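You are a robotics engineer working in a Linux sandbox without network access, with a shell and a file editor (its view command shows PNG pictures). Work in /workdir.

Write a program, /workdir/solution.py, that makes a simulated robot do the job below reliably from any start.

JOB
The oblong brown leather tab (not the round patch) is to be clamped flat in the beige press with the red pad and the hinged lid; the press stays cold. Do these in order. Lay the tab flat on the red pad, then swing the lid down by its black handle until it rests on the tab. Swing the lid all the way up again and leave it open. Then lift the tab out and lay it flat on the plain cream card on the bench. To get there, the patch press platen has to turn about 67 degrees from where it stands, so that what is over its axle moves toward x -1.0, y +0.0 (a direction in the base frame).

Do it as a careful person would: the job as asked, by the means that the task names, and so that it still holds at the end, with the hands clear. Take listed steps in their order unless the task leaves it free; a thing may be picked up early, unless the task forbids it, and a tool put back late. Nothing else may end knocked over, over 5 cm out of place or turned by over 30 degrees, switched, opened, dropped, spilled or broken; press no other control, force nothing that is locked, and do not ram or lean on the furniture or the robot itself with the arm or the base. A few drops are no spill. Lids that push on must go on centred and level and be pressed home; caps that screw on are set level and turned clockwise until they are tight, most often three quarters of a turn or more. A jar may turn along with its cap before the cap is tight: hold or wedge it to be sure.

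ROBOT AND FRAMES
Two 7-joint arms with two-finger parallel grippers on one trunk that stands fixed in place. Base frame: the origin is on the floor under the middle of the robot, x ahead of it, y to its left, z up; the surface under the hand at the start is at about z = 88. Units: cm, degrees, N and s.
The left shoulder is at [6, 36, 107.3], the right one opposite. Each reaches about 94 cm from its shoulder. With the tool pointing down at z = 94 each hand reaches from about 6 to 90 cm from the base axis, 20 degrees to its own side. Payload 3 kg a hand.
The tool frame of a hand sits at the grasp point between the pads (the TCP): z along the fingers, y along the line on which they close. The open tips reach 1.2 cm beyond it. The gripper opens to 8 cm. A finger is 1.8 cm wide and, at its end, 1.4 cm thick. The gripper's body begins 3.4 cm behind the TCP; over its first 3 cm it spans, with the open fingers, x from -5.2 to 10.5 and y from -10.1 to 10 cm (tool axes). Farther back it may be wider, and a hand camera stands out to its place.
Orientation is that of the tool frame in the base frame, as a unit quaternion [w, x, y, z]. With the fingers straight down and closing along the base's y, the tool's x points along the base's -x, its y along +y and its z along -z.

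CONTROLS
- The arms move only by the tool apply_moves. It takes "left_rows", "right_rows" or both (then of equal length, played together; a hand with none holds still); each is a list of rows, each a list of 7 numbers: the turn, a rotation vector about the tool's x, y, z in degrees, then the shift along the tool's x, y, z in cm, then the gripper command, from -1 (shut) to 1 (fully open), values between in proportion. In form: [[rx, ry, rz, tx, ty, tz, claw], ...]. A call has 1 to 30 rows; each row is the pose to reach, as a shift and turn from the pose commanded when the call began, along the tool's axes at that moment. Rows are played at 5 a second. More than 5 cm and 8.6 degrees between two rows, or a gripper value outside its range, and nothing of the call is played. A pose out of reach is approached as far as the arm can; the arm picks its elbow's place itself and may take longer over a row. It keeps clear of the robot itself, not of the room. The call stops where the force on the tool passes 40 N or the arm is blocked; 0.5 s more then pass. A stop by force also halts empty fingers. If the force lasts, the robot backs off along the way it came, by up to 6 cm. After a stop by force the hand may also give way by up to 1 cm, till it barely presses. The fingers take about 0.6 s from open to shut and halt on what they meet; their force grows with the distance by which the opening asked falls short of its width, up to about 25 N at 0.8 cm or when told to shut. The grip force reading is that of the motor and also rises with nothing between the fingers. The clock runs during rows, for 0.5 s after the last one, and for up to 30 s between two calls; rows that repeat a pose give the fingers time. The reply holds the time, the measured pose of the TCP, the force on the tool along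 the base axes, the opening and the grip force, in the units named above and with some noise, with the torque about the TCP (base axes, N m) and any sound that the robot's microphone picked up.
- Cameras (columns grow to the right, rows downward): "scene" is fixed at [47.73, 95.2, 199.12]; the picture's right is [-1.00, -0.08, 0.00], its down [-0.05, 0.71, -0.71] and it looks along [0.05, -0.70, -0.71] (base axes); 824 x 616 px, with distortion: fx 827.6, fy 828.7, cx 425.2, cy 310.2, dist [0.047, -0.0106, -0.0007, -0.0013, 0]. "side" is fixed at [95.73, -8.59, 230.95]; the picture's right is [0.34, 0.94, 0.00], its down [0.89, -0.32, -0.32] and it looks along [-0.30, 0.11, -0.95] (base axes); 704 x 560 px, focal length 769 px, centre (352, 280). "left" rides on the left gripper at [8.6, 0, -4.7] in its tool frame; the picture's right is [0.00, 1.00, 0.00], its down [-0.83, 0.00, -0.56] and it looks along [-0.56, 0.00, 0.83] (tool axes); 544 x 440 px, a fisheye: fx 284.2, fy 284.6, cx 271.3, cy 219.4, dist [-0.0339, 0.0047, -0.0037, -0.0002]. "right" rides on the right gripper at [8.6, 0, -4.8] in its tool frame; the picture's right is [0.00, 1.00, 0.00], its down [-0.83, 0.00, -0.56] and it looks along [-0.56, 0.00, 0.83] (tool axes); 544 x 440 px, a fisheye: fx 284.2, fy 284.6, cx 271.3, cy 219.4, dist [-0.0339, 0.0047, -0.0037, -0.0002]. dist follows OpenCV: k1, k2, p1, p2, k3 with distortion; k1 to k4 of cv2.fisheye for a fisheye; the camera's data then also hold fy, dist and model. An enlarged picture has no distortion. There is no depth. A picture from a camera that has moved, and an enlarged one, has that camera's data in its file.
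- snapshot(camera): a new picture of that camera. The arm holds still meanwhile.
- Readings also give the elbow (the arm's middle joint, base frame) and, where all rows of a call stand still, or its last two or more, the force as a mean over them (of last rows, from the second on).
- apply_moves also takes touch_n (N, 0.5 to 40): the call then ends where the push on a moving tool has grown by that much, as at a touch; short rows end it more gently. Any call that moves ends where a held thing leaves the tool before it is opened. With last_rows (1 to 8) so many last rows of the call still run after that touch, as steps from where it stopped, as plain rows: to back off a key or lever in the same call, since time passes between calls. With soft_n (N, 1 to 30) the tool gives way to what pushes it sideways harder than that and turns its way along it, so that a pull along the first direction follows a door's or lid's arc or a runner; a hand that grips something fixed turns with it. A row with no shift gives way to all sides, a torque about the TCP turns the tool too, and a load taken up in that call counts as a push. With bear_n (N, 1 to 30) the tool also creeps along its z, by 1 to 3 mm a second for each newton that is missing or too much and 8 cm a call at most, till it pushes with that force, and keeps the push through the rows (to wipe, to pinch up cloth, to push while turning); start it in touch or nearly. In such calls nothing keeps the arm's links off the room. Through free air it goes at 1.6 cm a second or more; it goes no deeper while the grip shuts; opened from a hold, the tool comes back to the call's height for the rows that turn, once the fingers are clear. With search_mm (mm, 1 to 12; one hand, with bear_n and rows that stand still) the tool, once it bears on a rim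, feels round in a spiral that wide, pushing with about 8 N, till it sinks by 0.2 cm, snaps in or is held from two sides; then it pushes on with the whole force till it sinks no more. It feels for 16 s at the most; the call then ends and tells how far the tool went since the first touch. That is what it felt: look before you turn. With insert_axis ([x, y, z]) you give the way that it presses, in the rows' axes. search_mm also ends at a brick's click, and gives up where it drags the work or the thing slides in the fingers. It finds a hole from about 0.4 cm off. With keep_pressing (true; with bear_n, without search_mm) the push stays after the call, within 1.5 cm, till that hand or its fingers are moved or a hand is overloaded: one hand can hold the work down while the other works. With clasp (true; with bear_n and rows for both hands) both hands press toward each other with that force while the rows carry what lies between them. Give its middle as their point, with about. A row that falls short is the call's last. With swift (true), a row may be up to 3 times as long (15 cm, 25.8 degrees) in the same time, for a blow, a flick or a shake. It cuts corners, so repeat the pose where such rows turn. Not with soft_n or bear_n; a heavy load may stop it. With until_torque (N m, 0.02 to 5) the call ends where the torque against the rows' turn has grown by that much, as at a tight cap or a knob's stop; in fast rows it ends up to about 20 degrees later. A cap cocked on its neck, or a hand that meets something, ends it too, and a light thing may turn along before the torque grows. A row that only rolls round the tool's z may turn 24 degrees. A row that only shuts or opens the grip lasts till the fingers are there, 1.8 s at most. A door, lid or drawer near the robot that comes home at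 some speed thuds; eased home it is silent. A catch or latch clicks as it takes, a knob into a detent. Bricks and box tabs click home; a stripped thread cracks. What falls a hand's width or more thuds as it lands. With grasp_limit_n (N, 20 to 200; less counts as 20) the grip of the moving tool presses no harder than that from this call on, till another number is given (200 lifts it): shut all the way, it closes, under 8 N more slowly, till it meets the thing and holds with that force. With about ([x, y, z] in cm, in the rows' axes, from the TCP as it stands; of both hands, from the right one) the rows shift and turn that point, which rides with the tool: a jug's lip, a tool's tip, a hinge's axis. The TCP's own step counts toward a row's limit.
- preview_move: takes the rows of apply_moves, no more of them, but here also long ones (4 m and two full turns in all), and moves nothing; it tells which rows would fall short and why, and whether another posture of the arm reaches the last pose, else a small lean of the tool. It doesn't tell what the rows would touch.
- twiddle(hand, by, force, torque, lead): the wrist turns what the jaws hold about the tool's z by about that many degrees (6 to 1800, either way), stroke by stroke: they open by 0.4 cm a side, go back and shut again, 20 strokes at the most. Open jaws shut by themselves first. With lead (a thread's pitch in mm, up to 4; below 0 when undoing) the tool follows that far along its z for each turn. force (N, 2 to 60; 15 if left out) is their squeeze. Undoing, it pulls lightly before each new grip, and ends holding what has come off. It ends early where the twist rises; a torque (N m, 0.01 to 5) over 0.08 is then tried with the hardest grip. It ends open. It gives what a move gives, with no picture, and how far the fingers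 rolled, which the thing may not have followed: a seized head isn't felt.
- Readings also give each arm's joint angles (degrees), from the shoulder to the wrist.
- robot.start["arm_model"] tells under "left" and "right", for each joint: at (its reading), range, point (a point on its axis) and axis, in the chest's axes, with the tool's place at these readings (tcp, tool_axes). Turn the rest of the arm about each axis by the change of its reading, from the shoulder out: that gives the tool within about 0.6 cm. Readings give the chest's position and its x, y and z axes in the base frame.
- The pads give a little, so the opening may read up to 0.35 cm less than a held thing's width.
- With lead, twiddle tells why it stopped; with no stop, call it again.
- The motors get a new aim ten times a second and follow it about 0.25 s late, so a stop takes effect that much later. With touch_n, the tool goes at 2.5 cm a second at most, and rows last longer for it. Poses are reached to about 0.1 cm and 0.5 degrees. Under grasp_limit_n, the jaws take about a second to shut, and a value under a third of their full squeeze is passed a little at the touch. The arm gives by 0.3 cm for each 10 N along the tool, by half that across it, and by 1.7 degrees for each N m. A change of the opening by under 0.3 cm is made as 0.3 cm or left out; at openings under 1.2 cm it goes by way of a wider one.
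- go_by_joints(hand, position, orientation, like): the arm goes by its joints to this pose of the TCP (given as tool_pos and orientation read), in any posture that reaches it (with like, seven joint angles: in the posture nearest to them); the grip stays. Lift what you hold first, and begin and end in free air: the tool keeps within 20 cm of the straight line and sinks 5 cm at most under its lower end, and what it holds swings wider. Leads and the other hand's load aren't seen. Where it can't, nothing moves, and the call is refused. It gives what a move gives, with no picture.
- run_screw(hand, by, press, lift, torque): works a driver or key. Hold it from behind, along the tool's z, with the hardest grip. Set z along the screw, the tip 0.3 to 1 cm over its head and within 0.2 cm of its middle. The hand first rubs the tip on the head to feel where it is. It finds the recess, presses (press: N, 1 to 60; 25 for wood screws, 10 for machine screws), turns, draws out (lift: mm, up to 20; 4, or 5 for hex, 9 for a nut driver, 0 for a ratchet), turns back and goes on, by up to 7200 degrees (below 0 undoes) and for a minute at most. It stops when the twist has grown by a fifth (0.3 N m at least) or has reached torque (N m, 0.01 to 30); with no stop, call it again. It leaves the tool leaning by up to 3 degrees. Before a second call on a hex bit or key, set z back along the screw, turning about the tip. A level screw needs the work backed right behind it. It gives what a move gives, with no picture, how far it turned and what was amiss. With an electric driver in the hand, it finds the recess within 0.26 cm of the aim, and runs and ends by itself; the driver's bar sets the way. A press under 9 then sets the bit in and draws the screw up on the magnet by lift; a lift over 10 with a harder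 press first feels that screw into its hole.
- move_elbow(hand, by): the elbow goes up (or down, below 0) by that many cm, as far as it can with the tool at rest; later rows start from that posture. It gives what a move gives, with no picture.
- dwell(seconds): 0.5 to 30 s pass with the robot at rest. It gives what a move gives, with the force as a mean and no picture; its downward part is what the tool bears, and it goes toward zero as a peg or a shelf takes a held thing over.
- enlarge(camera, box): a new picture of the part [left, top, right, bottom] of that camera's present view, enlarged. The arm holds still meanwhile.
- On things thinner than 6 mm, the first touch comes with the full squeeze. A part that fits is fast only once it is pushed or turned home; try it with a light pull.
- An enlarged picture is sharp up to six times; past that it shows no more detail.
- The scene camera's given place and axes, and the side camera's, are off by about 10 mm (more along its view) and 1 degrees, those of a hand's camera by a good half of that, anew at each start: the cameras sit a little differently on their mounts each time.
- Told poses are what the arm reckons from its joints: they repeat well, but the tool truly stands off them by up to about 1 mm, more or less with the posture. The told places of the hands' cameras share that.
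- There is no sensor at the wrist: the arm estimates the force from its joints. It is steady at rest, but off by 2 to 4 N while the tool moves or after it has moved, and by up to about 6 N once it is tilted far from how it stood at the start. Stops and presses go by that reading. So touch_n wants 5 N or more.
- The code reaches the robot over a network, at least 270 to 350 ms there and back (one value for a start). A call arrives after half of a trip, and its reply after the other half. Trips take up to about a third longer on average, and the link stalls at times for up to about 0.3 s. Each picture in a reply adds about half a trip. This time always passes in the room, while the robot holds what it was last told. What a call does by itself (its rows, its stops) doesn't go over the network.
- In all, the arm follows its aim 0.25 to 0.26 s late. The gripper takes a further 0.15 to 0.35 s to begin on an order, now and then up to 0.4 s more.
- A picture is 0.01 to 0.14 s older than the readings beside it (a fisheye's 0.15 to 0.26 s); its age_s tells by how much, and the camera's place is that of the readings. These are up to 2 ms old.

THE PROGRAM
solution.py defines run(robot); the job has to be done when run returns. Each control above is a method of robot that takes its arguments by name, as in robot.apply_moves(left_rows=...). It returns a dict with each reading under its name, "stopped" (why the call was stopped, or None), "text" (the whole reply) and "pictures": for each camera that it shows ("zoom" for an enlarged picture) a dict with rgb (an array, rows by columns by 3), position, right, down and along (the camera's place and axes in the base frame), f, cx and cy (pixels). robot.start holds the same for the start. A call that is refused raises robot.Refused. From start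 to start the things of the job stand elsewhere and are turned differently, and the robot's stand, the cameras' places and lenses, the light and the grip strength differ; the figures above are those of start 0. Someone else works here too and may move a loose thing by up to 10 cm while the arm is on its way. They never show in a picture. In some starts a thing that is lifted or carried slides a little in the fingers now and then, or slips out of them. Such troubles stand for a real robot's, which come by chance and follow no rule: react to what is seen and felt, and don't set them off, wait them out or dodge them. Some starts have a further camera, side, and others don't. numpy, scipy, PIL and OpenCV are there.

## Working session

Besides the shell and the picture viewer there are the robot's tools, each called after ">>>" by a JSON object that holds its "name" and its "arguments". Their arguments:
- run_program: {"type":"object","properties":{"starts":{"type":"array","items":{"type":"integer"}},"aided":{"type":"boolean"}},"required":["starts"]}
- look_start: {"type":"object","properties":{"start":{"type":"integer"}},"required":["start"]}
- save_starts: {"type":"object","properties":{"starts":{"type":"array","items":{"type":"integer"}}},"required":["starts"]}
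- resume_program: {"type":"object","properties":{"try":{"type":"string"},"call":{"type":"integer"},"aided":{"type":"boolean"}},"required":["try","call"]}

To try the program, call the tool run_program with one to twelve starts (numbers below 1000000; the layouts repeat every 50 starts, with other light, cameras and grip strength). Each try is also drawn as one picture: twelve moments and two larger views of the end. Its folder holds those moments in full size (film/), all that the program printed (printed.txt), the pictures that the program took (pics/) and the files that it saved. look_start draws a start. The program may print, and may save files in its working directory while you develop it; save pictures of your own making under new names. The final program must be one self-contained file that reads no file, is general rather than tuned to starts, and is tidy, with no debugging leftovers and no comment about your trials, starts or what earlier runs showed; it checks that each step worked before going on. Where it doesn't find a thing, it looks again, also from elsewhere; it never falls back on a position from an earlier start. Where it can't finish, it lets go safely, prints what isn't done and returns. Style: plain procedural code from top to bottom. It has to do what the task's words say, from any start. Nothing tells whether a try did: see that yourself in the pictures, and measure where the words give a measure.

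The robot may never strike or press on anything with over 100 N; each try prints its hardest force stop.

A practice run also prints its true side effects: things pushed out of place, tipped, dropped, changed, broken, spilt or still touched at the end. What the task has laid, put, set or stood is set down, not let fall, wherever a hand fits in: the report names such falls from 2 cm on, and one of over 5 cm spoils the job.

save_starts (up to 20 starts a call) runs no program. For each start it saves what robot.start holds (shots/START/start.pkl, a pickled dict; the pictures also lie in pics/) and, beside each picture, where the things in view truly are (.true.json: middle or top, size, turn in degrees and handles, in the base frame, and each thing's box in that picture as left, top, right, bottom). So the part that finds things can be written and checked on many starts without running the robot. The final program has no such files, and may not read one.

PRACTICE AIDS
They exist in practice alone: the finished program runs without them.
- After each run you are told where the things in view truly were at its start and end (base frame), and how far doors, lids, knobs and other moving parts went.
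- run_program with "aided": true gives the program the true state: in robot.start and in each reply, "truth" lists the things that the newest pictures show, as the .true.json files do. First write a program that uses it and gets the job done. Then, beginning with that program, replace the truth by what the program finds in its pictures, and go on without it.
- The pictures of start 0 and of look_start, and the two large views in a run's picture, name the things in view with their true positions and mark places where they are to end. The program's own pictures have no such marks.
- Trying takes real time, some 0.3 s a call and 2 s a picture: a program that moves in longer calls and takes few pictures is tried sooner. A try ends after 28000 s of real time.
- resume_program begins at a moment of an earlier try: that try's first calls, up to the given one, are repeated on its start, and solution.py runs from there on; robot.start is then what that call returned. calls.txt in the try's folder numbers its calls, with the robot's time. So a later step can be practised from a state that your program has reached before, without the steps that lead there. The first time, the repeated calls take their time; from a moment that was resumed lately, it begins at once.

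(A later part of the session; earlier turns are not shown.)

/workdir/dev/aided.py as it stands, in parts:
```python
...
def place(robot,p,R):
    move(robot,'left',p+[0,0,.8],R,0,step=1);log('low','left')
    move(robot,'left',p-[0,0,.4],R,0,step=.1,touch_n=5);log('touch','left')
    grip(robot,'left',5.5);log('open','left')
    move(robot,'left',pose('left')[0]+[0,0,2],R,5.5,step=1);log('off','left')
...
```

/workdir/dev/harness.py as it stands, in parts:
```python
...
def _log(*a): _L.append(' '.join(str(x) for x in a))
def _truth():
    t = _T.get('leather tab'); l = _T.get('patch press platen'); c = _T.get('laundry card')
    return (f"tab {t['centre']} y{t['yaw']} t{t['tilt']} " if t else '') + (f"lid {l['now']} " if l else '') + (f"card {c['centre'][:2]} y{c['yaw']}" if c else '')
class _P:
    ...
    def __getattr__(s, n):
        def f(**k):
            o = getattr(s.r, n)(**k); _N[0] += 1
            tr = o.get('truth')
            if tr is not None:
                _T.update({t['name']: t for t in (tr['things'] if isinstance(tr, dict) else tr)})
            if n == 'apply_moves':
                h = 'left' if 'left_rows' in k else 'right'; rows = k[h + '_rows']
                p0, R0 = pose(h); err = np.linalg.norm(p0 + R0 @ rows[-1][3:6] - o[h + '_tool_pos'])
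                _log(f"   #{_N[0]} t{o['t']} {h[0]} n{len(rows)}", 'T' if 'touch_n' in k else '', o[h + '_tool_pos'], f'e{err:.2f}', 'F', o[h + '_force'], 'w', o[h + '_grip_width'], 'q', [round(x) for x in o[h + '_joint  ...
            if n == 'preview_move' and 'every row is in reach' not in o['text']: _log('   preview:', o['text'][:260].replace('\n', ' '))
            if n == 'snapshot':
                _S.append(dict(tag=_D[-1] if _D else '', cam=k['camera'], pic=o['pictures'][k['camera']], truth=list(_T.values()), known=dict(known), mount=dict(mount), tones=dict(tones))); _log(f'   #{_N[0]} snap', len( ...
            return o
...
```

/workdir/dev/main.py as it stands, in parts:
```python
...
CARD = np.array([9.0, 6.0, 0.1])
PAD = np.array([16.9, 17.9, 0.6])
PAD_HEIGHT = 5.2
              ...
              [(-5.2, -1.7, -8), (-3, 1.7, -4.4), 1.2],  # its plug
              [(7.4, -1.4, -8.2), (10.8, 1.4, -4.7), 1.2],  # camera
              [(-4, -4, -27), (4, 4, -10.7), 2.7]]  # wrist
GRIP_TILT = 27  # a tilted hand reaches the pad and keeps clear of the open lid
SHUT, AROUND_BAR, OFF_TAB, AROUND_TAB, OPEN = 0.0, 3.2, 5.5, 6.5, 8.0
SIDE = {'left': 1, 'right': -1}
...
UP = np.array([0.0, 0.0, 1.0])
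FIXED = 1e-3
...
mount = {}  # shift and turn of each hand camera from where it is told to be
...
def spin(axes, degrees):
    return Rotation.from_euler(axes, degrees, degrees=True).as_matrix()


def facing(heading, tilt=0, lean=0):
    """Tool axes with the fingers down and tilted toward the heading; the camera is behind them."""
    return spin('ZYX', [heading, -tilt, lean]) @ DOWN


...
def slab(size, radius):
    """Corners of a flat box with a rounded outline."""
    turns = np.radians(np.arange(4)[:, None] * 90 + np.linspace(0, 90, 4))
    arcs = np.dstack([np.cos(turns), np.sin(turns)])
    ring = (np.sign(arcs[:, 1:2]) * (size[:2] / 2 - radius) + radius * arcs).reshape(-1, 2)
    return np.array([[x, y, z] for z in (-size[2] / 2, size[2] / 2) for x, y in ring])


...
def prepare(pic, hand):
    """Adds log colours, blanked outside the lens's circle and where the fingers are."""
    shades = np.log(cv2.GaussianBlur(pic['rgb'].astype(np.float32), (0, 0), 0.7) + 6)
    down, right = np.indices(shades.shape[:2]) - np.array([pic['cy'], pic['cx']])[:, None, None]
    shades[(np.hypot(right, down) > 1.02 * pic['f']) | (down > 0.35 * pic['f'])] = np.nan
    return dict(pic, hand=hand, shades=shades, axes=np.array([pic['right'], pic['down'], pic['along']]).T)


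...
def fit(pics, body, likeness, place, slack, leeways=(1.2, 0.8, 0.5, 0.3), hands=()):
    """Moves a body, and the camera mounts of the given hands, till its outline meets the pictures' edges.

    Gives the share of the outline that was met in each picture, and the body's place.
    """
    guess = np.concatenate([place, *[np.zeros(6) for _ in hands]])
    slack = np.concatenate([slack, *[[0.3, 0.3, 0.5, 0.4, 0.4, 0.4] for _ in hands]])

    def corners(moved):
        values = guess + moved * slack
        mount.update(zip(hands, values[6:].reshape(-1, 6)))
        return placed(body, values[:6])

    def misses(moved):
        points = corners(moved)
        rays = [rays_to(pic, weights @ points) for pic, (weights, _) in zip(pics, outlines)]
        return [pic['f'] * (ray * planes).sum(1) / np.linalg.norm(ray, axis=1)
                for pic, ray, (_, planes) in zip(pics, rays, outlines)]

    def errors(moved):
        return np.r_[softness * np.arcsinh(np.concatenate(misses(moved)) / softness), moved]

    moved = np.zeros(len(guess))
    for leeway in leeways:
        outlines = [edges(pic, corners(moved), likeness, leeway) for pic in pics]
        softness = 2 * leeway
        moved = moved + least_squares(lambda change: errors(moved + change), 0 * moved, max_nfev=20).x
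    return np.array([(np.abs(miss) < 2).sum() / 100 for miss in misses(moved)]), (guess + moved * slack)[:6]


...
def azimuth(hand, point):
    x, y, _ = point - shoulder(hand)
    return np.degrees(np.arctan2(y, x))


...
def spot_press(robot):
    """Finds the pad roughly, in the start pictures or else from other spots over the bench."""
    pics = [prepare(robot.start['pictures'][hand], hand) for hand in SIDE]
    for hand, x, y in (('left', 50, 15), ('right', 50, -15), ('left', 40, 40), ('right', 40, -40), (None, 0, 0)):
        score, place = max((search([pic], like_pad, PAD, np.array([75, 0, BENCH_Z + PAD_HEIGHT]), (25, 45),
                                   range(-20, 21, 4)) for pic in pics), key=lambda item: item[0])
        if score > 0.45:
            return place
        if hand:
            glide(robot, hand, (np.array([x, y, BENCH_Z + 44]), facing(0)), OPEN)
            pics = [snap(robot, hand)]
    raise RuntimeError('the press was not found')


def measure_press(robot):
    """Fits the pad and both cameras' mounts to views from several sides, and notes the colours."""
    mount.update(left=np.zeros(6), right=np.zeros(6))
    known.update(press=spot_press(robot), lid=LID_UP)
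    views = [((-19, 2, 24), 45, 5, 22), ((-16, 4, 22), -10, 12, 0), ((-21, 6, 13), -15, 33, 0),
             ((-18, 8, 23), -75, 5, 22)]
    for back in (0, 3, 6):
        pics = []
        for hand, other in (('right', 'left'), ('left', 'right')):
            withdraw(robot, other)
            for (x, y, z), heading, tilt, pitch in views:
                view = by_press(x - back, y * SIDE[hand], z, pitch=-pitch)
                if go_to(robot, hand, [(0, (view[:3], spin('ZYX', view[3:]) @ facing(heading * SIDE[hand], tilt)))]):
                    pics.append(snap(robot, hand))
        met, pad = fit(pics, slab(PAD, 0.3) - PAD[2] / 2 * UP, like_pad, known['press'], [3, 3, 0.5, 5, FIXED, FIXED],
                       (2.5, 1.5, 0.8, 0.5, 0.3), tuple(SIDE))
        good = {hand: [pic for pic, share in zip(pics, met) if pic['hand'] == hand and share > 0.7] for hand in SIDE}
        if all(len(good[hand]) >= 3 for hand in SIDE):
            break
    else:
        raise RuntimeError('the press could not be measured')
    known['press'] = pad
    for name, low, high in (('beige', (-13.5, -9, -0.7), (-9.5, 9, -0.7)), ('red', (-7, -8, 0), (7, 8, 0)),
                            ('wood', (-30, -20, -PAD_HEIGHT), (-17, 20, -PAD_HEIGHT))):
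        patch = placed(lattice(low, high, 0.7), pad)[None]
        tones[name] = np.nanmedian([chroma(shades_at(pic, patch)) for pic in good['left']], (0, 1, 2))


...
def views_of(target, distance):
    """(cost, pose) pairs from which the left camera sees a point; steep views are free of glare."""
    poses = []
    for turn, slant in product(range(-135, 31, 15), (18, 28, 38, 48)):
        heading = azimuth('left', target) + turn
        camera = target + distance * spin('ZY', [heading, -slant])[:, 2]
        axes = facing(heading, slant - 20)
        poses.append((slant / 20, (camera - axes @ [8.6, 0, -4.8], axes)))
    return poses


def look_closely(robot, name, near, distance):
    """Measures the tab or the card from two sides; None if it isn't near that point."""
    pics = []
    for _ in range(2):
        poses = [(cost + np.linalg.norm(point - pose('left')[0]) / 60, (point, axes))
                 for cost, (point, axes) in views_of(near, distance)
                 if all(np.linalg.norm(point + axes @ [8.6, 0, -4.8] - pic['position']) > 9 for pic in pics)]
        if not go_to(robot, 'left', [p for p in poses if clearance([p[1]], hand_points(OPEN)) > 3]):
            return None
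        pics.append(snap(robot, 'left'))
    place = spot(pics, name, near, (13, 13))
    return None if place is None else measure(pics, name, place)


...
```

```bash
cd /workdir && cut -c1-230 runs/012_start0/log.txt | grep -v '^search\|^choose' | sed 's/ | tab/|/; s/ card \[.*//' | sed -n '18,400p' | cut -c1-190
```

```text
   #36 snap 7
fit  -> (array([1.  , 1.  , 0.98, 1.  , 1.  , 1.  , 0.88, 1.  ]), array([81.96, -2.62, 93.11,  0.95,  0.  , -0.  ])) (0.2s)
measure_press  -> None (1.0s)
   #38 t49.7 l n7  [45.83, 23.95, 103.91] e0.17 F [0.7, -1.1, -0.3] w 8.0 q [-7, -22, 24, 144, 9, 57, -50] | [44.0, 1.7, 88.2] y35.0 t0 lid 69.6
   #40 snap 8
   #42 t55.2 l n13  [43.77, 24.52, 103.72] e0.09 F [0.1, 0.0, -0.2] w 8.0 q [8, -25, 9, 150, 2, 54, -135] | [44.0, 1.7, 88.2] y35.0 t0 lid 69.6
   #44 snap 9
fit  -> (array([0.83, 0.79]), array([44.96, 25.54, 87.96, 61.46,  0.  , -0.  ])) (0.0s)
look_closely card -> [44.96 25.54 87.96 61.46  0.   -0.  ] (0.4s)
locate card -> [44.96 25.54 87.96 61.46  0.   -0.  ] (0.9s)
   #46 t61.2 l n9  [44.21, -0.12, 104.17] e0.08 F [-0.6, 1.3, -0.4] w 8.0 q [10, -1, 34, 124, -1, 59, -43] | [44.0, 1.7, 88.2] y35.0 t0 lid 69.6
   #48 snap 10
   #50 t66.7 l n13  [42.51, 1.55, 104.18] e0.06 F [0.1, -1.0, -0.1] w 8.0 q [15, -8, 28, 131, 3, 54, -136] | [44.0, 1.7, 88.2] y35.0 t0 lid 69.6
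   #52 snap 11
fit  -> (array([1.  , 0.98]), array([43.85,  1.86, 87.97, 35.91,  0.85,  0.49])) (0.0s)
fit  -> (array([1., 1.]), array([43.86,  1.87, 88.16, 35.92,  0.  ,  0.  ])) (0.0s)
look_closely tab -> [43.86  1.87 88.16 35.92  0.    0.  ] (0.6s)
locate tab -> [43.86  1.87 88.16 35.92  0.    0.  ] (1.8s)
   #54 t71.5 l n8  [43.89, 1.9, 99.23] e0.07 F [-0.4, -0.3, 1.7] w 6.51 q [12, 3, 25, 128, 21, 58, -120] | [44.0, 1.7, 88.2] y35.0 t0 lid 69.6
   #56 snap 12
fit  -> (array([1.]), array([ 43.88,   1.91,  88.16, 215.83,  -0.  ,  -0.  ])) (0.0s)
   #57 t74.9 l n4  [43.73, 1.9, 91.8] e0.15 F [0.4, -0.3, 1.6] w 6.51 q [12, 11, 25, 130, 20, 48, -121] | [44.0, 1.7, 88.2] y35.0 t0 lid 69.6
   #58 t76.0 l n2  [43.97, 1.93, 90.17] e0.10 F [-0.6, 0.2, 1.6] w 6.51 q [13, 13, 25, 131, 19, 45, -122] | [44.0, 1.7, 88.2] y35.0 t0 lid 69.6
   #60 t80.7 l n12 T [43.9, 1.96, 89.39] e0.41 F [0.4, 0.1, -0.1] w 6.51 q [10, 14, 27, 131, 18, 44, -121] ommanded pose now lies on the row's line| [44.0, 1.7, 88.2] y35.0 t0 lid 69.6
touch_down dz 0.10 -> True (0.0s)
   #61 t82.9 l n2  [43.89, 1.95, 89.39] e0.01 F [0.2, 0.3, -0.1] w 3.89 q [10, 14, 27, 131, 18, 44, -121] | [43.9, 1.8, 88.3] y35.0 t0 lid 69.6
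   #62 t83.9 l n1  [43.92, 1.97, 90.89] e0.04 F [0.1, -0.3, -2.0] w 3.89 q [10, 12, 28, 131, 19, 46, -121] | [43.9, 1.8, 89.7] y35.0 t0 lid 69.6
pick_up  -> (20, 0) (0.2s)
   #64 t89.7 l n23  [73.61, -1.66, 95.95] e0.11 F [-1.8, -0.9, 0.4] w 3.89 q [35, 38, -6, 86, -2, 37, 17] | [73.7, -1.9, 94.6] y165.0 t0 lid 69.6
   #65 t91.1 l n2  [80.44, -2.61, 96.04] e0.07 F [-0.2, -0.2, 0.4] w 3.89 q [30, 52, -4, 62, 0, 46, 10] | [80.5, -2.8, 94.8] y161.0 t0 lid 69.6
   #66 t92.0 l n1  [80.42, -2.73, 95.41] e0.10 F [-0.9, -0.1, 1.2] w 3.89 q [30, 53, -4, 61, 0, 47, 10] | [80.5, -2.9, 94.1] y161.0 t0 lid 69.6
   #68 t96.5 l n13 T [80.52, -2.63, 94.74] e0.56 F [-1.9, -1.0, 2.4] w 3.89 q [30, 53, -4, 61, 0, 46, 10] ommanded pose now lies on the row's line| [80.6, -2.8, 93.5] y161.0 t0 lid 69.6
touch_down dz 0.25 -> True (0.0s)
   #69 t97.5 l n1  [80.49, -2.64, 94.81] e0.09 F [-1.7, -1.1, 1.7] w 3.89 q [30, 53, -4, 61, 0, 46, 10] | [80.6, -2.8, 93.5] y161.0 t0 lid 69.6
   #70 t99.0 l n2  [80.5, -2.64, 94.83] e0.02 F [-1.7, -1.2, 2.0] w 5.47 q [30, 53, -4, 61, 0, 46, 10] | [80.6, -2.8, 93.4] y161.0 t0 lid 69.6
   #71 t100.2 l n2  [80.5, -2.68, 97.83] e0.04 F [-0.6, 0.4, -0.7] w 5.47 q [30, 52, -4, 59, 0, 49, 10] | [80.6, -2.8, 93.4] y161.0 t0 lid 69.6
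put_down pad -> True (0.1s)
   #73 t102.3 l n4  [74.73, 0.35, 107.93] e0.06 F [-1.3, -0.2, 0.5] w 7.98 q [28, 27, 0, 89, 0, 36, -1] | [80.6, -2.8, 93.4] y161.0 t0 lid 69.6
   #75 snap 13
look_closely tab -> None (0.1s)
   #77 t107.0 l n9  [57.29, 6.93, 125.57] e0.09 F [-0.2, -0.2, -0.4] w 7.98 q [24, 8, 6, 81, -2, 92, -32] | [80.6, -2.8, 93.4] y161.0 t0 lid 69.6
   #79 snap 14
   #81 t112.8 l n8  [74.89, 0.26, 112.46] e0.07 F [-1.6, 0.5, 0.3] w 7.98 q [26, 32, 2, 71, -1, 59, 0] | [80.6, -2.8, 93.4] y161.0 t0 lid 69.6
   #83 snap 15
   #85 t117.0 l n6  [70.96, -3.42, 110.94] e0.06 F [-0.5, 0.9, -0.2] w 7.98 q [41, 26, -9, 85, -17, 48, 46] | [80.6, -2.8, 93.4] y161.0 t0 lid 69.6
   #87 snap 16
fit  -> (array([1., 1.]), array([ 80.45,  -2.75,  93.3 , 161.74,  -1.01,   1.98])) (0.1s)
fit  -> (array([1., 1.]), array([ 80.42,  -2.75,  93.36, 161.44,  -0.  ,   0.  ])) (0.0s)
look_closely tab -> [ 80.42  -2.75  93.36 161.44  -0.     0.  ] (0.5s)
locate tab -> [ 80.42  -2.75  93.36 161.44  -0.     0.  ] (2.0s)
lay_tab pad -> None (4.9s)
   #89 t123.1 l n15  [44.97, 42.06, 131.95] e0.08 F [-0.3, 0.0, -0.5] w 7.98 q [28, -30, -25, 108, -12, 100, 4] | [80.6, -2.8, 93.4] y161.0 t0 lid 69.6
plan_bar_grip  -> (42, 10, 0.7) (0.0s)
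   #91 t128.4 r n20  [84.88, -5.42, 121.88] e0.10 F [1.2, -0.5, -3.2] w 3.22 q [4, 38, 27, 62, -30, 42, -60] | [80.6, -2.8, 93.4] y161.0 t0 lid 69.6
   #93 snap 17
see_lid  -> 70.59999999999998 (0.1s)
look_at_lid  -> 70.59999999999998 (0.2s)
   #94 t133.8 r n10 T [89.27, -4.22, 117.21] e0.41 F [1.9, -1.5, 1.0] w 3.17 q [11, 53, 25, 42, -30, 46, -63] | [80.6, -2.8, 93.4] y161.0 t0 lid 69.6
   #95 t135.4 r n2  [89.3, -4.16, 116.99] e0.23 F [-2.7, -3.1, -1.2] w 1.77 q [11, 54, 25, 42, -30, 46, -63] | [80.6, -2.8, 93.4] y161.0 t0 lid 69.9
   #96 t140.9 r n23  [75.91, -4.23, 105.05] e0.09 F [0.7, 0.6, 0.6] w 1.79 q [-1, 31, 30, 93, -29, 32, -51] | [80.6, -2.8, 93.4] y161.0 t0 lid 12.6
   #97 t142.1 r n2  [75.13, -4.23, 102.84] e0.72 F [-3.5, 2.1, -5.2] w 1.82 q [-1, 32, 30, 94, -28, 32, -51] | [80.6, -2.8, 93.4] y161.0 t0 lid 5.1
   #98 t146.2 r n17 T [74.95, -4.25, 101.98] e1.36 F [1.9, 1.2, 0.7] w 1.77 q [-1, 32, 30, 95, -28, 31, -51] ommanded pose now lies on the row's line| [80.6, -2.8, 93.5] y161.0 t1 lid 2.4
   #100 t150.5 r n2  [74.95, -4.26, 101.98] e0.01 F [1.8, -1.7, -0.7] w 3.17 q [-1, 32, 30, 95, -28, 32, -51] | [80.6, -2.8, 93.5] y161.0 t1 lid 2.8
   #101 t152.7 r n7  [72.15, -5.71, 108.19] e0.22 F [1.3, -1.3, -2.3] w 3.17 q [-6, 23, 34, 100, -22, 36, -55] | [80.6, -2.8, 93.5] y161.0 t1 lid 2.8
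pull_lid 2.6 -> True (0.1s)
   #103 t153.9 r n1  [71.99, -5.51, 108.27] e0.05 F [1.8, -1.3, -2.3] w 3.17 q [-6, 22, 34, 100, -22, 35, -55] | [80.6, -2.8, 93.5] y161.0 t1 lid 2.8
   #105 snap 18
see_lid  -> 4.199999999999998 (0.1s)
look_at_lid  -> 4.199999999999998 (0.1s)
swing_lid 2.6 -> None (0.4s)
plan_bar_grip  -> (42, 10, 0.7) (0.0s)
   #107 t157.0 r n1  [72.09, -5.53, 108.63] e0.05 F [1.7, -0.6, -2.2] w 3.17 q [-6, 22, 34, 100, -22, 35, -54] | [80.6, -2.8, 93.5] y161.0 t1 lid 2.8
   #109 snap 19
see_lid  -> 4.199999999999998 (0.1s)
look_at_lid  -> 4.199999999999998 (0.1s)
   #110 t162.4 r n10 T [75.04, -4.32, 102.48] e0.05 F [0.8, -1.0, -1.3] w 3.17 q [-1, 32, 29, 95, -28, 32, -51] | [80.6, -2.8, 93.5] y161.0 t1 lid 2.8
   #111 t164.0 r n2  [74.83, -4.31, 102.3] e0.28 F [-6.7, -2.8, -1.0] w 1.79 q [-1, 31, 29, 95, -28, 32, -51] | [80.6, -2.8, 93.5] y161.0 t2 lid 2.7
   #112 t169.4 r n23  [86.74, -4.22, 116.3] e0.23 F [-7.2, -3.4, -2.7] w 1.79 q [7, 45, 26, 56, -30, 43, -59] | [80.6, -2.9, 93.4] y161.0 t0 lid 61.6
   #113 t170.4 r n1  [87.65, -4.2, 116.56] e0.20 F [-6.9, -7.1, -0.7] w 1.79 q [8, 48, 26, 52, -31, 43, -60] | [80.6, -2.9, 93.4] y161.0 t0 lid 64.6
   #114 t174.3 r n23 T [89.45, -4.19, 116.87] e1.14 F [0.7, -2.7, -1.8] w 1.79 q [11, 54, 25, 42, -31, 46, -63] ommanded pose now lies on the row's line| [80.6, -2.9, 93.4] y161.0 t0 lid 70.
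   #116 t177.7 r n2  [89.4, -4.24, 117.07] e0.21 F [2.4, -1.9, 1.0] w 3.15 q [11, 54, 25, 41, -31, 46, -63] | [80.6, -2.9, 93.4] y161.0 t0 lid 69.1
   #117 t180.1 r n8  [84.85, -5.47, 121.92] e0.26 F [1.2, -1.4, -1.9] w 3.2 q [4, 38, 27, 63, -30, 42, -59] | [80.6, -2.9, 93.4] y161.0 t0 lid 68.9
pull_lid 70.0 -> True (0.1s)
   #119 t181.4 r n1  [84.86, -5.35, 121.96] e0.07 F [0.9, -1.4, -1.3] w 3.2 q [5, 38, 27, 62, -29, 43, -60] | [80.6, -2.9, 93.4] y161.0 t0 lid 68.9
   #121 snap 20
see_lid  -> 69.39999999999998 (0.1s)
look_at_lid  -> 69.39999999999998 (0.1s)
swing_lid 70.0 -> None (0.4s)
   #123 t188.3 r n20  [44.88, -42.03, 131.91] e0.15 F [0.8, -0.5, -0.2] w 7.98 q [-16, -26, 5, 108, 2, 97, -11] | [80.6, -2.9, 93.4] y161.0 t0 lid 68.9
   #125 t191.4 l n9  [45.83, 24.15, 103.78] e0.06 F [-1.2, 1.2, 0.0] w 7.98 q [47, -22, -29, 144, -14, 58, -32] | [80.6, -2.9, 93.4] y161.0 t0 lid 68.9
   #127 snap 21
   #129 t197.0 l n13  [43.59, 24.72, 103.74] e0.06 F [0.3, -0.5, -1.3] w 7.98 q [60, -34, -41, 149, -27, 59, -112] | [80.6, -2.9, 93.4] y161.0 t0 lid 68.9
   #131 snap 22
fit  -> (array([0.91, 0.79]), array([44.93, 25.64, 87.96, 61.4 ,  0.  , -0.  ])) (0.0s)
look_closely card -> [44.93 25.64 87.96 61.4   0.   -0.  ] (0.4s)
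locate card -> [44.93 25.64 87.96 61.4   0.   -0.  ] (0.4s)
   #133 t204.2 l n21  [74.69, 0.38, 107.96] e0.15 F [-1.8, 0.8, -0.5] w 7.98 q [67, 38, -50, 87, 41, 43, -22] | [80.6, -2.9, 93.4] y161.0 t0 lid 68.9
   #135 snap 23
look_closely tab -> None (0.1s)
   #137 t208.9 l n9  [57.36, 7.05, 125.54] e0.20 F [-0.1, -0.3, -0.8] w 7.98 q [78, 12, -55, 81, 9, 93, -39] | [80.6, -2.9, 93.4] y161.0 t0 lid 68.9
   #139 snap 24
   #141 t214.7 l n8  [74.99, 0.31, 112.45] e0.06 F [-2.1, 0.3, 0.7] w 7.98 q [60, 43, -52, 69, 37, 66, -16] | [80.6, -2.9, 93.4] y161.0 t0 lid 68.9
   #143 snap 25
   #145 t218.8 l n6  [70.89, -3.34, 110.99] e0.06 F [-0.1, 0.8, 0.8] w 7.98 q [82, 45, -67, 84, 33, 51, 19] | [80.6, -2.9, 93.4] y161.0 t0 lid 68.9
   #147 snap 26
fit  -> (array([1., 1.]), array([ 80.49,  -2.88,  93.4 , 162.05,  -0.89,   2.32])) (0.0s)
fit  -> (array([1., 1.]), array([ 80.52,  -2.9 ,  93.36, 161.84,  -0.  ,   0.  ])) (0.0s)
look_closely tab -> [ 80.52  -2.9   93.36 161.84  -0.     0.  ] (0.5s)
locate tab -> [ 80.52  -2.9   93.36 161.84  -0.     0.  ] (2.1s)
   #149 t222.5 l n3  [74.5, -2.96, 104.55] e0.07 F [-2.0, -0.3, 0.2] w 6.49 q [68, 44, -51, 83, 39, 43, -8] | [80.6, -2.9, 93.4] y161.0 t0 lid 68.9
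   #151 snap 27
fit  -> (array([1.]), array([ 80.44,  -2.82,  93.36, 341.79,   0.  ,  -0.  ])) (0.0s)
   #152 t226.1 l n5  [80.4, -2.74, 96.97] e0.11 F [-1.8, 1.3, 0.6] w 6.49 q [56, 58, -45, 68, 44, 43, -9] | [80.6, -2.9, 93.4] y161.0 t0 lid 68.9
   #153 t227.2 l n2  [80.54, -2.83, 95.46] e0.10 F [-0.8, 0.8, 0.8] w 6.49 q [56, 59, -44, 67, 44, 42, -9] | [80.6, -2.9, 93.4] y161.0 t0 lid 68.9
   #155 t231.9 l n13 T [80.45, -2.83, 94.54] e0.32 F [-1.4, 0.4, 1.9] w 6.49 q [56, 60, -43, 68, 45, 40, -10] ommanded pose now lies on the row's line| [80.6, -2.9, 93.4] y161.0 t0 lid 68.9
touch_down dz 0.02 -> True (0.0s)
   #156 t233.4 l n2  [80.44, -2.85, 94.55] e0.02 F [-1.7, 0.3, 1.4] w 3.89 q [56, 60, -44, 68, 45, 40, -9] | [80.6, -3.0, 93.5] y161.0 t0 lid 68.9
   #157 t234.4 l n1  [80.46, -2.84, 96.0] e0.05 F [-1.2, -0.1, -0.8] w 3.89 q [56, 58, -44, 68, 44, 42, -9] | [80.6, -3.0, 94.9] y161.0 t0 lid 68.9
pick_up  -> (27, 0) (0.1s)
   #159 t238.7 l n21  [51.38, 14.78, 96.15] e12.63 F [-0.5, -0.2, 0.2] w 0.0 q [69, -4, -46, 145, 43, 25, -85] e held thing left the tool; the commande| [52.8, 11.7, 88.2] y117.0 t0 lid 68.9
   #160 t239.9 l n2  [51.38, 14.77, 96.15] e0.01 F [-0.6, -0.3, 0.2] w 0.0 q [69, -4, -46, 145, 43, 25, -85] | [52.8, 11.7, 88.2] y117.0 t0 lid 68.9
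   #161 t241.0 l n2  [51.35, 14.79, 99.1] e0.06 F [-0.7, -0.2, -0.3] w 0.0 q [66, -10, -43, 145, 32, 27, -75] | [52.8, 11.7, 88.2] y117.0 t0 lid 68.9
put_down card -> False (0.0s)
   #163 t244.2 l n6  [45.71, 24.13, 103.71] e0.13 F [-0.5, -0.5, 0.2] w 8.0 q [42, -22, -24, 145, -12, 57, -34] | [52.8, 11.7, 88.2] y117.0 t0 lid 68.9
   #165 snap 28
   #167 t249.7 l n13  [43.57, 24.85, 103.87] e0.10 F [0.6, -0.2, 0.5] w 8.0 q [56, -33, -38, 150, -25, 58, -114] | [52.8, 11.7, 88.2] y117.0 t0 lid 68.9
   #169 snap 29
fit  -> (array([0.81, 0.79]), array([44.93, 25.64, 87.96, 61.43,  0.  , -0.  ])) (0.0s)
look_closely card -> [44.93 25.64 87.96 61.43  0.   -0.  ] (0.4s)
locate card -> [44.93 25.64 87.96 61.43  0.   -0.  ] (0.4s)
   #171 t255.7 l n11  [51.99, 13.36, 110.78] e0.12 F [-1.0, -0.5, 0.0] w 8.0 q [53, -7, -25, 120, -4, 68, -40] | [52.8, 11.7, 88.2] y117.0 t0 lid 68.9
   #173 snap 30
   #175 t261.2 l n13  [49.82, 14.24, 110.8] e0.04 F [0.0, -0.2, -0.8] w 8.0 q [61, -15, -32, 127, -10, 64, -126] | [52.8, 11.7, 88.2] y117.0 t0 lid 68.9
   #177 snap 31
fit  -> (array([1., 1.]), array([ 52.6 ,  11.77,  87.92, 118.27,   0.36,  -5.4 ])) (0.0s)
fit  -> (array([1., 1.]), array([ 52.61,  11.84,  88.16, 118.12,  -0.  ,  -0.  ])) (0.0s)
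look_closely tab -> [ 52.61  11.84  88.16 118.12  -0.    -0.  ] (0.6s)
locate tab -> [ 52.61  11.84  88.16 118.12  -0.    -0.  ] (0.6s)
   #179 t267.8 l n17  [52.65, 11.95, 99.27] e0.12 F [-1.9, 1.1, 1.0] w 6.51 q [54, -4, -28, 140, 20, 28, -52] | [52.8, 11.7, 88.2] y117.0 t0 lid 68.9
   #181 snap 32
fit  -> (array([1.]), array([ 52.51,  11.91,  88.16, 298.33,   0.  ,   0.  ])) (0.0s)
   #182 t271.3 l n4  [52.52, 11.9, 91.81] e0.03 F [-1.5, -0.1, 1.0] w 6.51 q [59, 7, -30, 140, 43, 21, -71] | [52.8, 11.7, 88.2] y117.0 t0 lid 68.9
   #183 t272.5 l n2  [52.47, 11.85, 90.23] e0.08 F [-0.2, -0.2, 1.5] w 6.51 q [58, 10, -28, 140, 47, 20, -74] | [52.8, 11.7, 88.2] y117.0 t0 lid 68.9
   #185 t276.8 l n13 T [52.48, 11.88, 89.36] e0.37 F [-0.6, -0.4, 1.8] w 6.51 q [57, 11, -27, 140, 49, 20, -76] ommanded pose now lies on the row's line| [52.8, 11.7, 88.2] y117.0 t0 lid 68.
touch_down dz 0.07 -> True (0.0s)
   #186 t278.9 l n2  [52.47, 11.88, 89.36] e0.01 F [-1.0, -0.2, 1.5] w 3.89 q [57, 11, -27, 140, 49, 20, -76] | [52.6, 11.6, 88.3] y118.0 t0 lid 68.9
   #187 t279.9 l n1  [52.46, 11.86, 90.82] e0.05 F [-0.9, -0.2, -1.4] w 3.89 q [58, 9, -29, 140, 44, 21, -72] | [52.5, 11.6, 89.7] y117.0 t0 lid 68.9
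pick_up  -> (20, 0) (0.2s)
   #189 t283.3 l n8  [45.0, 25.58, 96.36] e0.10 F [-0.4, 0.1, -0.1] w 3.89 q [45, -14, -37, 149, 14, 50, -119] | [45.0, 25.4, 95.2] y61.0 t0 lid 68.9
   #191 snap 33
fit  -> (array([0.65]), array([45.1 , 25.79, 87.96, 61.52,  0.  , -0.  ])) (0.0s)
   #193 t286.7 l n2  [45.1, 25.82, 91.38] e0.03 F [-0.4, -0.4, 0.4] w 3.89 q [48, -6, -39, 150, 22, 44, -126] | [45.1, 25.6, 90.2] y61.0 t0 lid 68.9
   #194 t287.6 l n1  [45.09, 25.8, 90.27] e0.02 F [-0.6, 0.0, 1.2] w 3.89 q [48, -4, -39, 150, 25, 42, -128] | [45.1, 25.6, 89.1] y61.0 t0 lid 68.9
   #196 t292.0 l n12 T [45.14, 25.77, 89.47] e0.38 F [0.1, -0.4, 1.2] w 3.89 q [48, -2, -39, 150, 26, 42, -130] ommanded pose now lies on the row's line| [45.1, 25.6, 88.3] y61.0 t0 lid 68.9
touch_down dz 0.08 -> True (0.0s)
   #197 t293.0 l n1  [45.02, 25.76, 89.56] e0.13 F [0.1, -0.6, -0.2] w 3.89 q [48, -3, -39, 150, 26, 42, -130] | [45.0, 25.6, 88.4] y61.0 t0 lid 68.9
   #198 t295.4 l n2  [45.04, 25.88, 89.55] e0.12 F [-0.5, -1.2, 0.4] w 5.5 q [48, -3, -39, 150, 26, 42, -130] | [45.0, 25.6, 88.3] y61.0 t0 lid 68.9
   #199 t296.5 l n2  [45.03, 25.84, 92.58] e0.05 F [0.1, -0.5, -1.3] w 5.5 q [46, -8, -38, 150, 19, 45, -124] | [45.0, 25.6, 88.3] y61.0 t0 lid 68.9
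put_down card -> True (0.2s)
   #201 t299.9 l n11  [45.93, 24.47, 103.83] e0.09 F [-0.9, -0.3, -1.3] w 7.98 q [28, -20, -11, 144, -6, 57, -38] | [45.0, 25.6, 88.3] y61.0 t0 lid 68.9
   #203 snap 34
   #205 t305.4 l n13  [43.68, 24.89, 103.79] e0.08 F [-0.7, 0.0, -0.5] w 7.98 q [43, -28, -25, 150, -16, 56, -121] | [45.0, 25.6, 88.3] y61.0 t0 lid 68.9
   #207 snap 35
fit  -> (array([0.75, 0.69]), array([44.97, 25.59, 87.96, 61.47,  0.  , -0.  ])) (0.0s)
look_closely card -> [44.97 25.59 87.96 61.47  0.   -0.  ] (0.4s)
locate card -> [44.97 25.59 87.96 61.47  0.   -0.  ] (0.4s)
   #209 t311.0 l n13  [45.99, 24.42, 104.06] e0.08 F [-1.8, 0.1, 0.6] w 7.98 q [28, -20, -11, 144, -6, 57, -38] | [45.0, 25.6, 88.3] y61.0 t0 lid 68.9
   #211 snap 36
   #213 t316.5 l n13  [43.68, 25.03, 104.11] e0.07 F [0.3, -1.1, -1.1] w 7.98 q [42, -29, -25, 150, -16, 56, -121] | [45.0, 25.6, 88.3] y61.0 t0 lid 68.9
   #215 snap 37
fit  -> (array([1.  , 0.99]), array([44.82, 25.63, 88.15, 61.63,  0.41,  6.72])) (0.1s)
fit  -> (array([1.  , 0.97]), array([44.8 , 25.64, 88.16, 61.54,  0.  ,  0.  ])) (0.0s)
look_closely tab -> [44.8  25.64 88.16 61.54  0.    0.  ] (0.7s)
locate tab -> [44.8  25.64 88.16 61.54  0.    0.  ] (0.7s)
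lay_tab card -> None (5.1s)
   #217 t323.9 l n21  [44.95, 41.96, 131.98] e0.07 F [-1.4, -1.1, -1.0] w 7.98 q [4, -26, -9, 108, -4, 98, -4] | [45.0, 25.6, 88.3] y61.0 t0 lid 68.9
```

View /workdir/runs/012_start0/film.png

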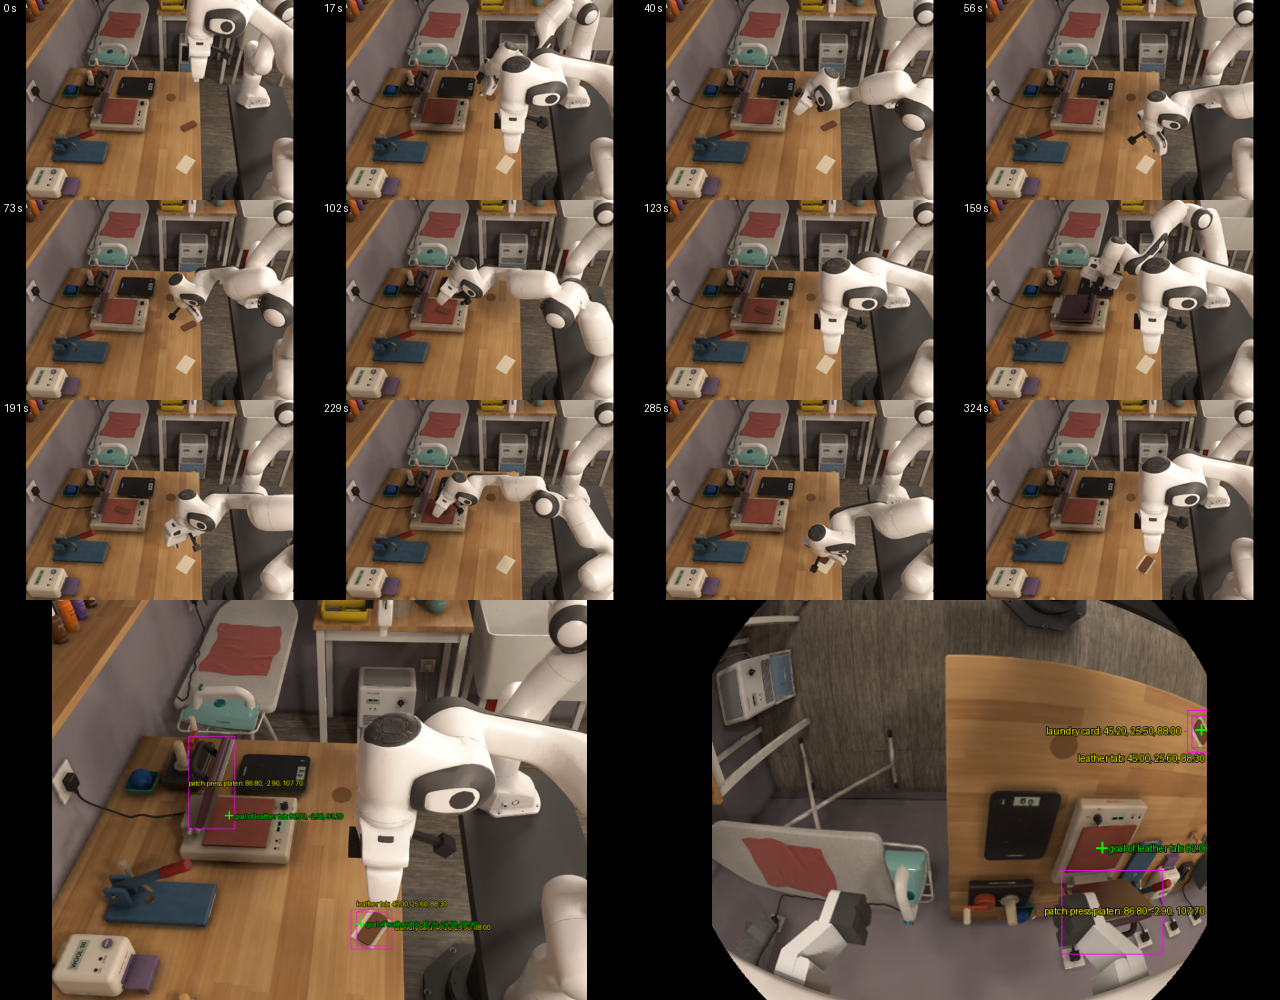

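```bash
cd /workdir && cat > dev/t_cal2.py <<'E'
import sys,pickle,glob
sys.path.insert(0,'dev')
import main as M, numpy as np
from main import *
np.set_printoptions(precision=2,suppress=True,linewidth=200)
def T(tr,n):
    if isinstance(tr,dict):tr=tr['things']
    return next((t for t in tr if n in t['name']),None)
def load(d):
    S=pickle.load(open(d+'/shots.pkl','rb'))
    for s in S:
        if s['cam'] in SIDE:s['p']=prepare(s['pic'],s['cam'])
    return [s for s in S if 'p' in s]
D=sorted(glob.glob('runs/011*'))+['runs/007_start0']
if __name__=='__main__':
  SS=[load(d) for d in D]
  for use in(('view',),('view','start'),('view','start','park')):
    E=[]
    for S in SS:
        pad=np.array(T(S[0]['truth'],'pad')['top']);mount.update(left=np.zeros(6),right=np.zeros(6))
        met,pl=fit([s['p'] for s in S if s['tag'] in use],slab(PAD,.3)-PAD[2]/2*UP,like_pad,np.r_[pad+[1,-1,0],0,0,0],[3,3,.5,5,FIXED,FIXED],(2.5,1.5,.8,.5,.3),tuple(SIDE))
        E.append([*(pl[:3]-pad),pl[3],met.min()])
    print(use,np.mean(E,0),np.std(E,0),np.abs(E).max(0))
E
python3 dev/t_cal2.py; grep -n '#[0-9]* t' runs/012_start0/log.txt | head -12 | cut -c1-150
```

```text
('view',) [ 0.07  0.02 -0.05  0.01  0.95] [0.05 0.1  0.07 0.35 0.02] [0.13 0.28 0.13 0.88 0.98]
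('view', 'start') [ 0.09  0.03 -0.1   0.07  0.96] [0.05 0.09 0.06 0.19 0.01] [0.16 0.24 0.17 0.6  0.98]
('view', 'start', 'park') [ 0.1   0.03 -0.11  0.07  0.95] [0.05 0.09 0.06 0.2  0.03] [0.17 0.25 0.19 0.67 0.98]
4:   #2 t2.6 l n6  [44.92, 42.04, 132.04] e0.10 F [-1.2, -2.5, 0.2] w 8.0 q [2, -26, -8, 108, -3, 98, -5]  | tab [44.0, 1.7, 88.2] y35.0 t0 lid 69.6 c
6:   #4 t6.1 r n12  [61.55, -4.3, 117.25] e0.12 F [0.5, -1.4, 0.2] w 8.0 q [8, 3, 26, 106, -23, 53, 90]  | tab [44.0, 1.7, 88.2] y35.0 t0 lid 69.6 car
9:   #8 t11.3 r n12  [64.59, -6.44, 115.17] e0.05 F [1.3, -0.8, -0.4] w 8.0 q [3, 12, 28, 96, -10, 62, 23]  | tab [44.0, 1.7, 88.2] y35.0 t0 lid 69.6 
12:   #12 t15.0 r n4  [59.58, -8.41, 106.15] e0.05 F [1.1, -1.5, -0.6] w 8.0 q [0, 0, 26, 132, -22, 16, 31]  | tab [44.0, 1.7, 88.2] y35.0 t0 lid 69.6
15:   #16 t20.8 r n15  [62.62, -10.42, 116.23] e0.04 F [0.2, -0.4, -0.5] w 8.0 q [2, -2, 23, 115, -7, 44, -46]  | tab [44.0, 1.7, 88.2] y35.0 t0 lid 6
18:   #20 t26.6 r n15  [45.11, -41.93, 132.14] e0.19 F [1.3, -0.8, 0.9] w 8.0 q [-17, -26, 6, 107, 3, 98, -11]  | tab [44.0, 1.7, 88.2] y35.0 t0 lid 6
20:   #22 t30.1 l n12  [61.54, -0.42, 117.1] e0.12 F [-2.1, 1.3, 0.9] w 8.0 q [10, 9, 29, 99, -28, 57, 96]  | tab [44.0, 1.7, 88.2] y35.0 t0 lid 69.6 
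23:   #26 t35.3 l n12  [64.55, 1.5, 115.24] e0.12 F [-1.8, 0.2, 1.0] w 8.0 q [3, 17, 34, 90, -16, 65, 29]  | tab [44.0, 1.7, 88.2] y35.0 t0 lid 69.6 c
26:   #30 t38.9 l n4  [59.65, 3.7, 106.22] e0.11 F [-0.5, -0.6, 1.1] w 8.0 q [0, 4, 30, 127, -31, 20, 41]  | tab [44.0, 1.7, 88.2] y35.0 t0 lid 69.6 c
29:   #34 t44.7 l n15  [62.67, 5.59, 116.2] e0.07 F [-2.0, -0.6, 0.1] w 8.0 q [-3, 3, 34, 109, -12, 46, -39]  | tab [44.0, 1.7, 88.2] y35.0 t0 lid 69.
35:   #38 t49.7 l n7  [45.83, 23.95, 103.91] e0.17 F [0.7, -1.1, -0.3] w 8.0 q [-7, -22, 24, 144, 9, 57, -50]  | tab [44.0, 1.7, 88.2] y35.0 t0 lid 69
38:   #42 t55.2 l n13  [43.77, 24.52, 103.72] e0.09 F [0.1, 0.0, -0.2] w 8.0 q [8, -25, 9, 150, 2, 54, -135]  | tab [44.0, 1.7, 88.2] y35.0 t0 lid 69.
```

```bash
cd /workdir && python3 - <<'E'
s=open('dev/main.py').read()
def rep(a,b):
    global s
    assert s.count(a)==1,(a,s.count(a));s=s.replace(a,b)
rep("PAD = np.array([16.9, 17.9, 0.6])","PAD = np.array([16.9, 17.9, 0.7])")
rep("""              [(7.4, -1.4, -8.2), (10.8, 1.4, -4.7), 1.2],  # camera
""","""              [(7.4, -1.4, -6), (9.3, 1.4, -4.7), 1.4],  # face of the camera
              [(7.4, -1.4, -8.2), (10.8, 1.4, -6.2), 1.4],  # its body
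""")
rep("""             ((-18, 8, 23), -75, 5, 22)]""","""             ((-16, 14, 22), -70, 8, 15)]""")
rep("""        pics = []
        for hand, other in""","""        pics = [prepare(robot.start['pictures'][hand], hand) for hand in SIDE]
        for hand, other in""")
rep("[3, 3, 0.5, 5, FIXED, FIXED]","[3, 3, 0.3, 5, FIXED, FIXED]")
rep("len(good[hand]) >= 3","len(good[hand]) >= 4")
rep("""    for turn, slant in product(range(-135, 31, 15), (18, 28, 38, 48)):
        heading = azimuth('left', target) + turn
        camera = target + distance * spin('ZY', [heading, -slant])[:, 2]
        axes = facing(heading, slant - 20)
        poses.append((slant / 20, (camera - axes @ [8.6, 0, -4.8], axes)))
""","""    for turn, slant, farther in product(range(-135, 31, 15), (18, 28, 38, 48), (0, 6)):
        heading = azimuth('left', target) + turn
        camera = target + (distance + farther) * spin('ZY', [heading, -slant])[:, 2]
        axes = facing(heading, slant - 20)
        poses.append((slant / 20 + farther / 8, (camera - axes @ CAMERA, axes)))
""")
rep("point + axes @ [8.6, 0, -4.8] - pic['position']","point + axes @ CAMERA - pic['position']")
rep("GRIP_TILT = 27","CAMERA = np.array([8.6, 0, -4.8])\nGRIP_TILT = 27")
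rep("""    return np.array([(np.abs(miss) < 2).sum() / 100 for miss in misses(moved)]), (guess + moved * slack)[:6]""",
"""    place = (guess + moved * slack)[:6]
    allowed = [1 + 0.12 * pic['f'] / np.linalg.norm(place[:3] - pic['position']) for pic in pics]
    return np.array([(np.abs(miss) < limit).sum() / 100 for miss, limit in zip(misses(moved), allowed)]), place""")
open('dev/main.py','w').write(s)
s=open('dev/harness.py').read()
rep("            if n == 'preview_move'","            if n == 'dwell' and k['seconds'] > .6: _log('   dwell', o['right_tool_pos'], o['right_force'], _truth())\n            if n == 'preview_move'")
open('dev/harness.py','w').write(s)
E
cat dev/main.py dev/harness.py > solution.py && python3 -c "import solution"
cat > dev/lay.py <<'E'
import json,glob,numpy as np
for s in range(50):
    th={t['name']:t for f in glob.glob(f'shots/{s}/pics/*.true.json') for t in json.load(open(f))['things']}
    p=np.array(th['patch press pad']['top']);t=th['leather tab'];c=th['laundry card']
    print(s,p[:2],'tab',np.round(np.array(t['centre'])-p)[:2],int(t['yaw']),'card',np.round(np.array(c['centre'])-p)[:2],int(c['yaw']),'d',round(np.linalg.norm(np.array(t['centre'])-c['centre'])),end=' || ' if s%2==0 else '\n')
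E
python3 dev/lay.py
```

```text
0 [82.  -2.9] tab [-38.   5.] 35 card [-37.  28.] 60 d 24 || 1 [77.  -2.9] tab [-30.  24.] -71 card [-29.   3.] -94 d 21
2 [77.  -7.9] tab [-31.  18.] -125 card [-21.  39.] 163 d 24 || 3 [82.  -2.9] tab [-37.  22.] -76 card [-26.  10.] 6 d 16
4 [ 77.  -17.9] tab [-22.  13.] -63 card [-33.  35.] 147 d 25 || 5 [77.  -7.9] tab [-33.   3.] -71 card [-26.  37.] -101 d 34
6 [77.  -7.8] tab [-26.  -2.] -92 card [-24.  28.] 80 d 30 || 7 [77.  -7.9] tab [-34.  10.] 148 card [-30.  46.] -23 d 37
8 [77.   2.1] tab [-25.   4.] -142 card [-21.  45.] 73 d 41 || 9 [77.  -2.8] tab [-29.   6.] 46 card [-18.  31.] -142 d 27
10 [77.  -7.9] tab [-34.  14.] -172 card [-30.  26.] -100 d 13 || 11 [ 77.  -12.9] tab [-32.   6.] 131 card [-26.  23.] -164 d 18
12 [82.  -7.9] tab [-23.  12.] 63 card [-34.  11.] -12 d 11 || 13 [77.  -7.9] tab [-33.   8.] -44 card [-28.  50.] -160 d 42
14 [82.  -2.8] tab [-32.  18.] -37 card [-22.  47.] -135 d 31 || 15 [77.  -7.9] tab [-24.  21.] -178 card [-25.  28.] -157 d 7
16 [77.  -7.8] tab [-20.   9.] -109 card [-33.  28.] -45 d 23 || 17 [ 77.  -12.9] tab [-28.  15.] 167 card [-41.  24.] 78 d 16
18 [77.  -7.9] tab [-37.   7.] 17 card [-34.  35.] 11 d 28 || 19 [ 77.  -12.8] tab [-32.   4.] -77 card [-32.  25.] 135 d 21
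20 [ 77.  -12.9] tab [-37.  30.] -178 card [-23.  35.] -111 d 15 || 21 [77.  -7.9] tab [-23.  17.] -169 card [-35.   7.] -73 d 16
22 [77.  -7.9] tab [-23.  28.] -135 card [-38.  19.] 31 d 18 || 23 [77.  -2.8] tab [-32.   3.] -142 card [-25.  41.] -86 d 38
24 [77.  -7.9] tab [-32.  16.] -18 card [-32.  32.] 145 d 16 || 25 [77.  -7.9] tab [-41.  24.] 82 card [-35.  12.] 42 d 13
26 [77.  -2.9] tab [-32.  25.] 128 card [-33.  41.] 6 d 16 || 27 [82.  -7.9] tab [-40.  19.] -168 card [-33.  34.] -48 d 16
28 [ 77.  -17.9] tab [-34.  21.] 170 card [-30.  37.] -46 d 17 || 29 [ 82.  -12.9] tab [-38.  12.] -160 card [-23.  32.] 178 d 24
30 [82.  -2.9] tab [-40.  21.] -90 card [-26.  31.] -19 d 17 || 31 [77.  -7.9] tab [-26.  11.] 177 card [-27.  23.] 62 d 12
32 [ 77.  -12.8] tab [-30.  -2.] -122 card [-20.  38.] -32 d 41 || 33 [77.  -7.9] tab [-19.  28.] 43 card [-32.  16.] 103 d 18
34 [77.  -2.9] tab [-37.  12.] 41 card [-21.  34.] 111 d 26 || 35 [77.  -7.9] tab [-26.   4.] -54 card [-18.  48.] 93 d 45
36 [82.  -7.9] tab [-31.   5.] -118 card [-33.  24.] 29 d 19 || 37 [77.  -2.9] tab [-35.  22.] 173 card [-21.  47.] -70 d 29
38 [77.  -7.9] tab [-23.  16.] -57 card [-30.  47.] 146 d 32 || 39 [77.  -7.9] tab [-23.  19.] -1 card [-23.  41.] 98 d 22
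40 [77.  -7.8] tab [-34.  13.] 151 card [-34.  38.] 150 d 26 || 41 [82.  -7.9] tab [-35.   8.] -72 card [-17.  24.] -179 d 24
42 [77.  -7.9] tab [-36.  17.] 99 card [-19.  40.] -12 d 28 || 43 [77.  -7.9] tab [-25.  14.] -34 card [-25.  27.] -93 d 14
44 [77.   2.1] tab [-32.  29.] 21 card [-20.  17.] -179 d 17 || 45 [ 77.  -17.9] tab [-28.  16.] -146 card [-24.  36.] 51 d 21
46 [77.  -2.9] tab [-39.  23.] -87 card [-23.  43.] -68 d 26 || 47 [77.  -7.8] tab [-25.  13.] -41 card [-38.  33.] -36 d 24
48 [ 77.  -12.9] tab [-34.  19.] 163 card [-35.  40.] 114 d 21 || 49 [ 77.  -17.9] tab [-29.  14.] 178 card [-20.  35.] -65 d 22
```

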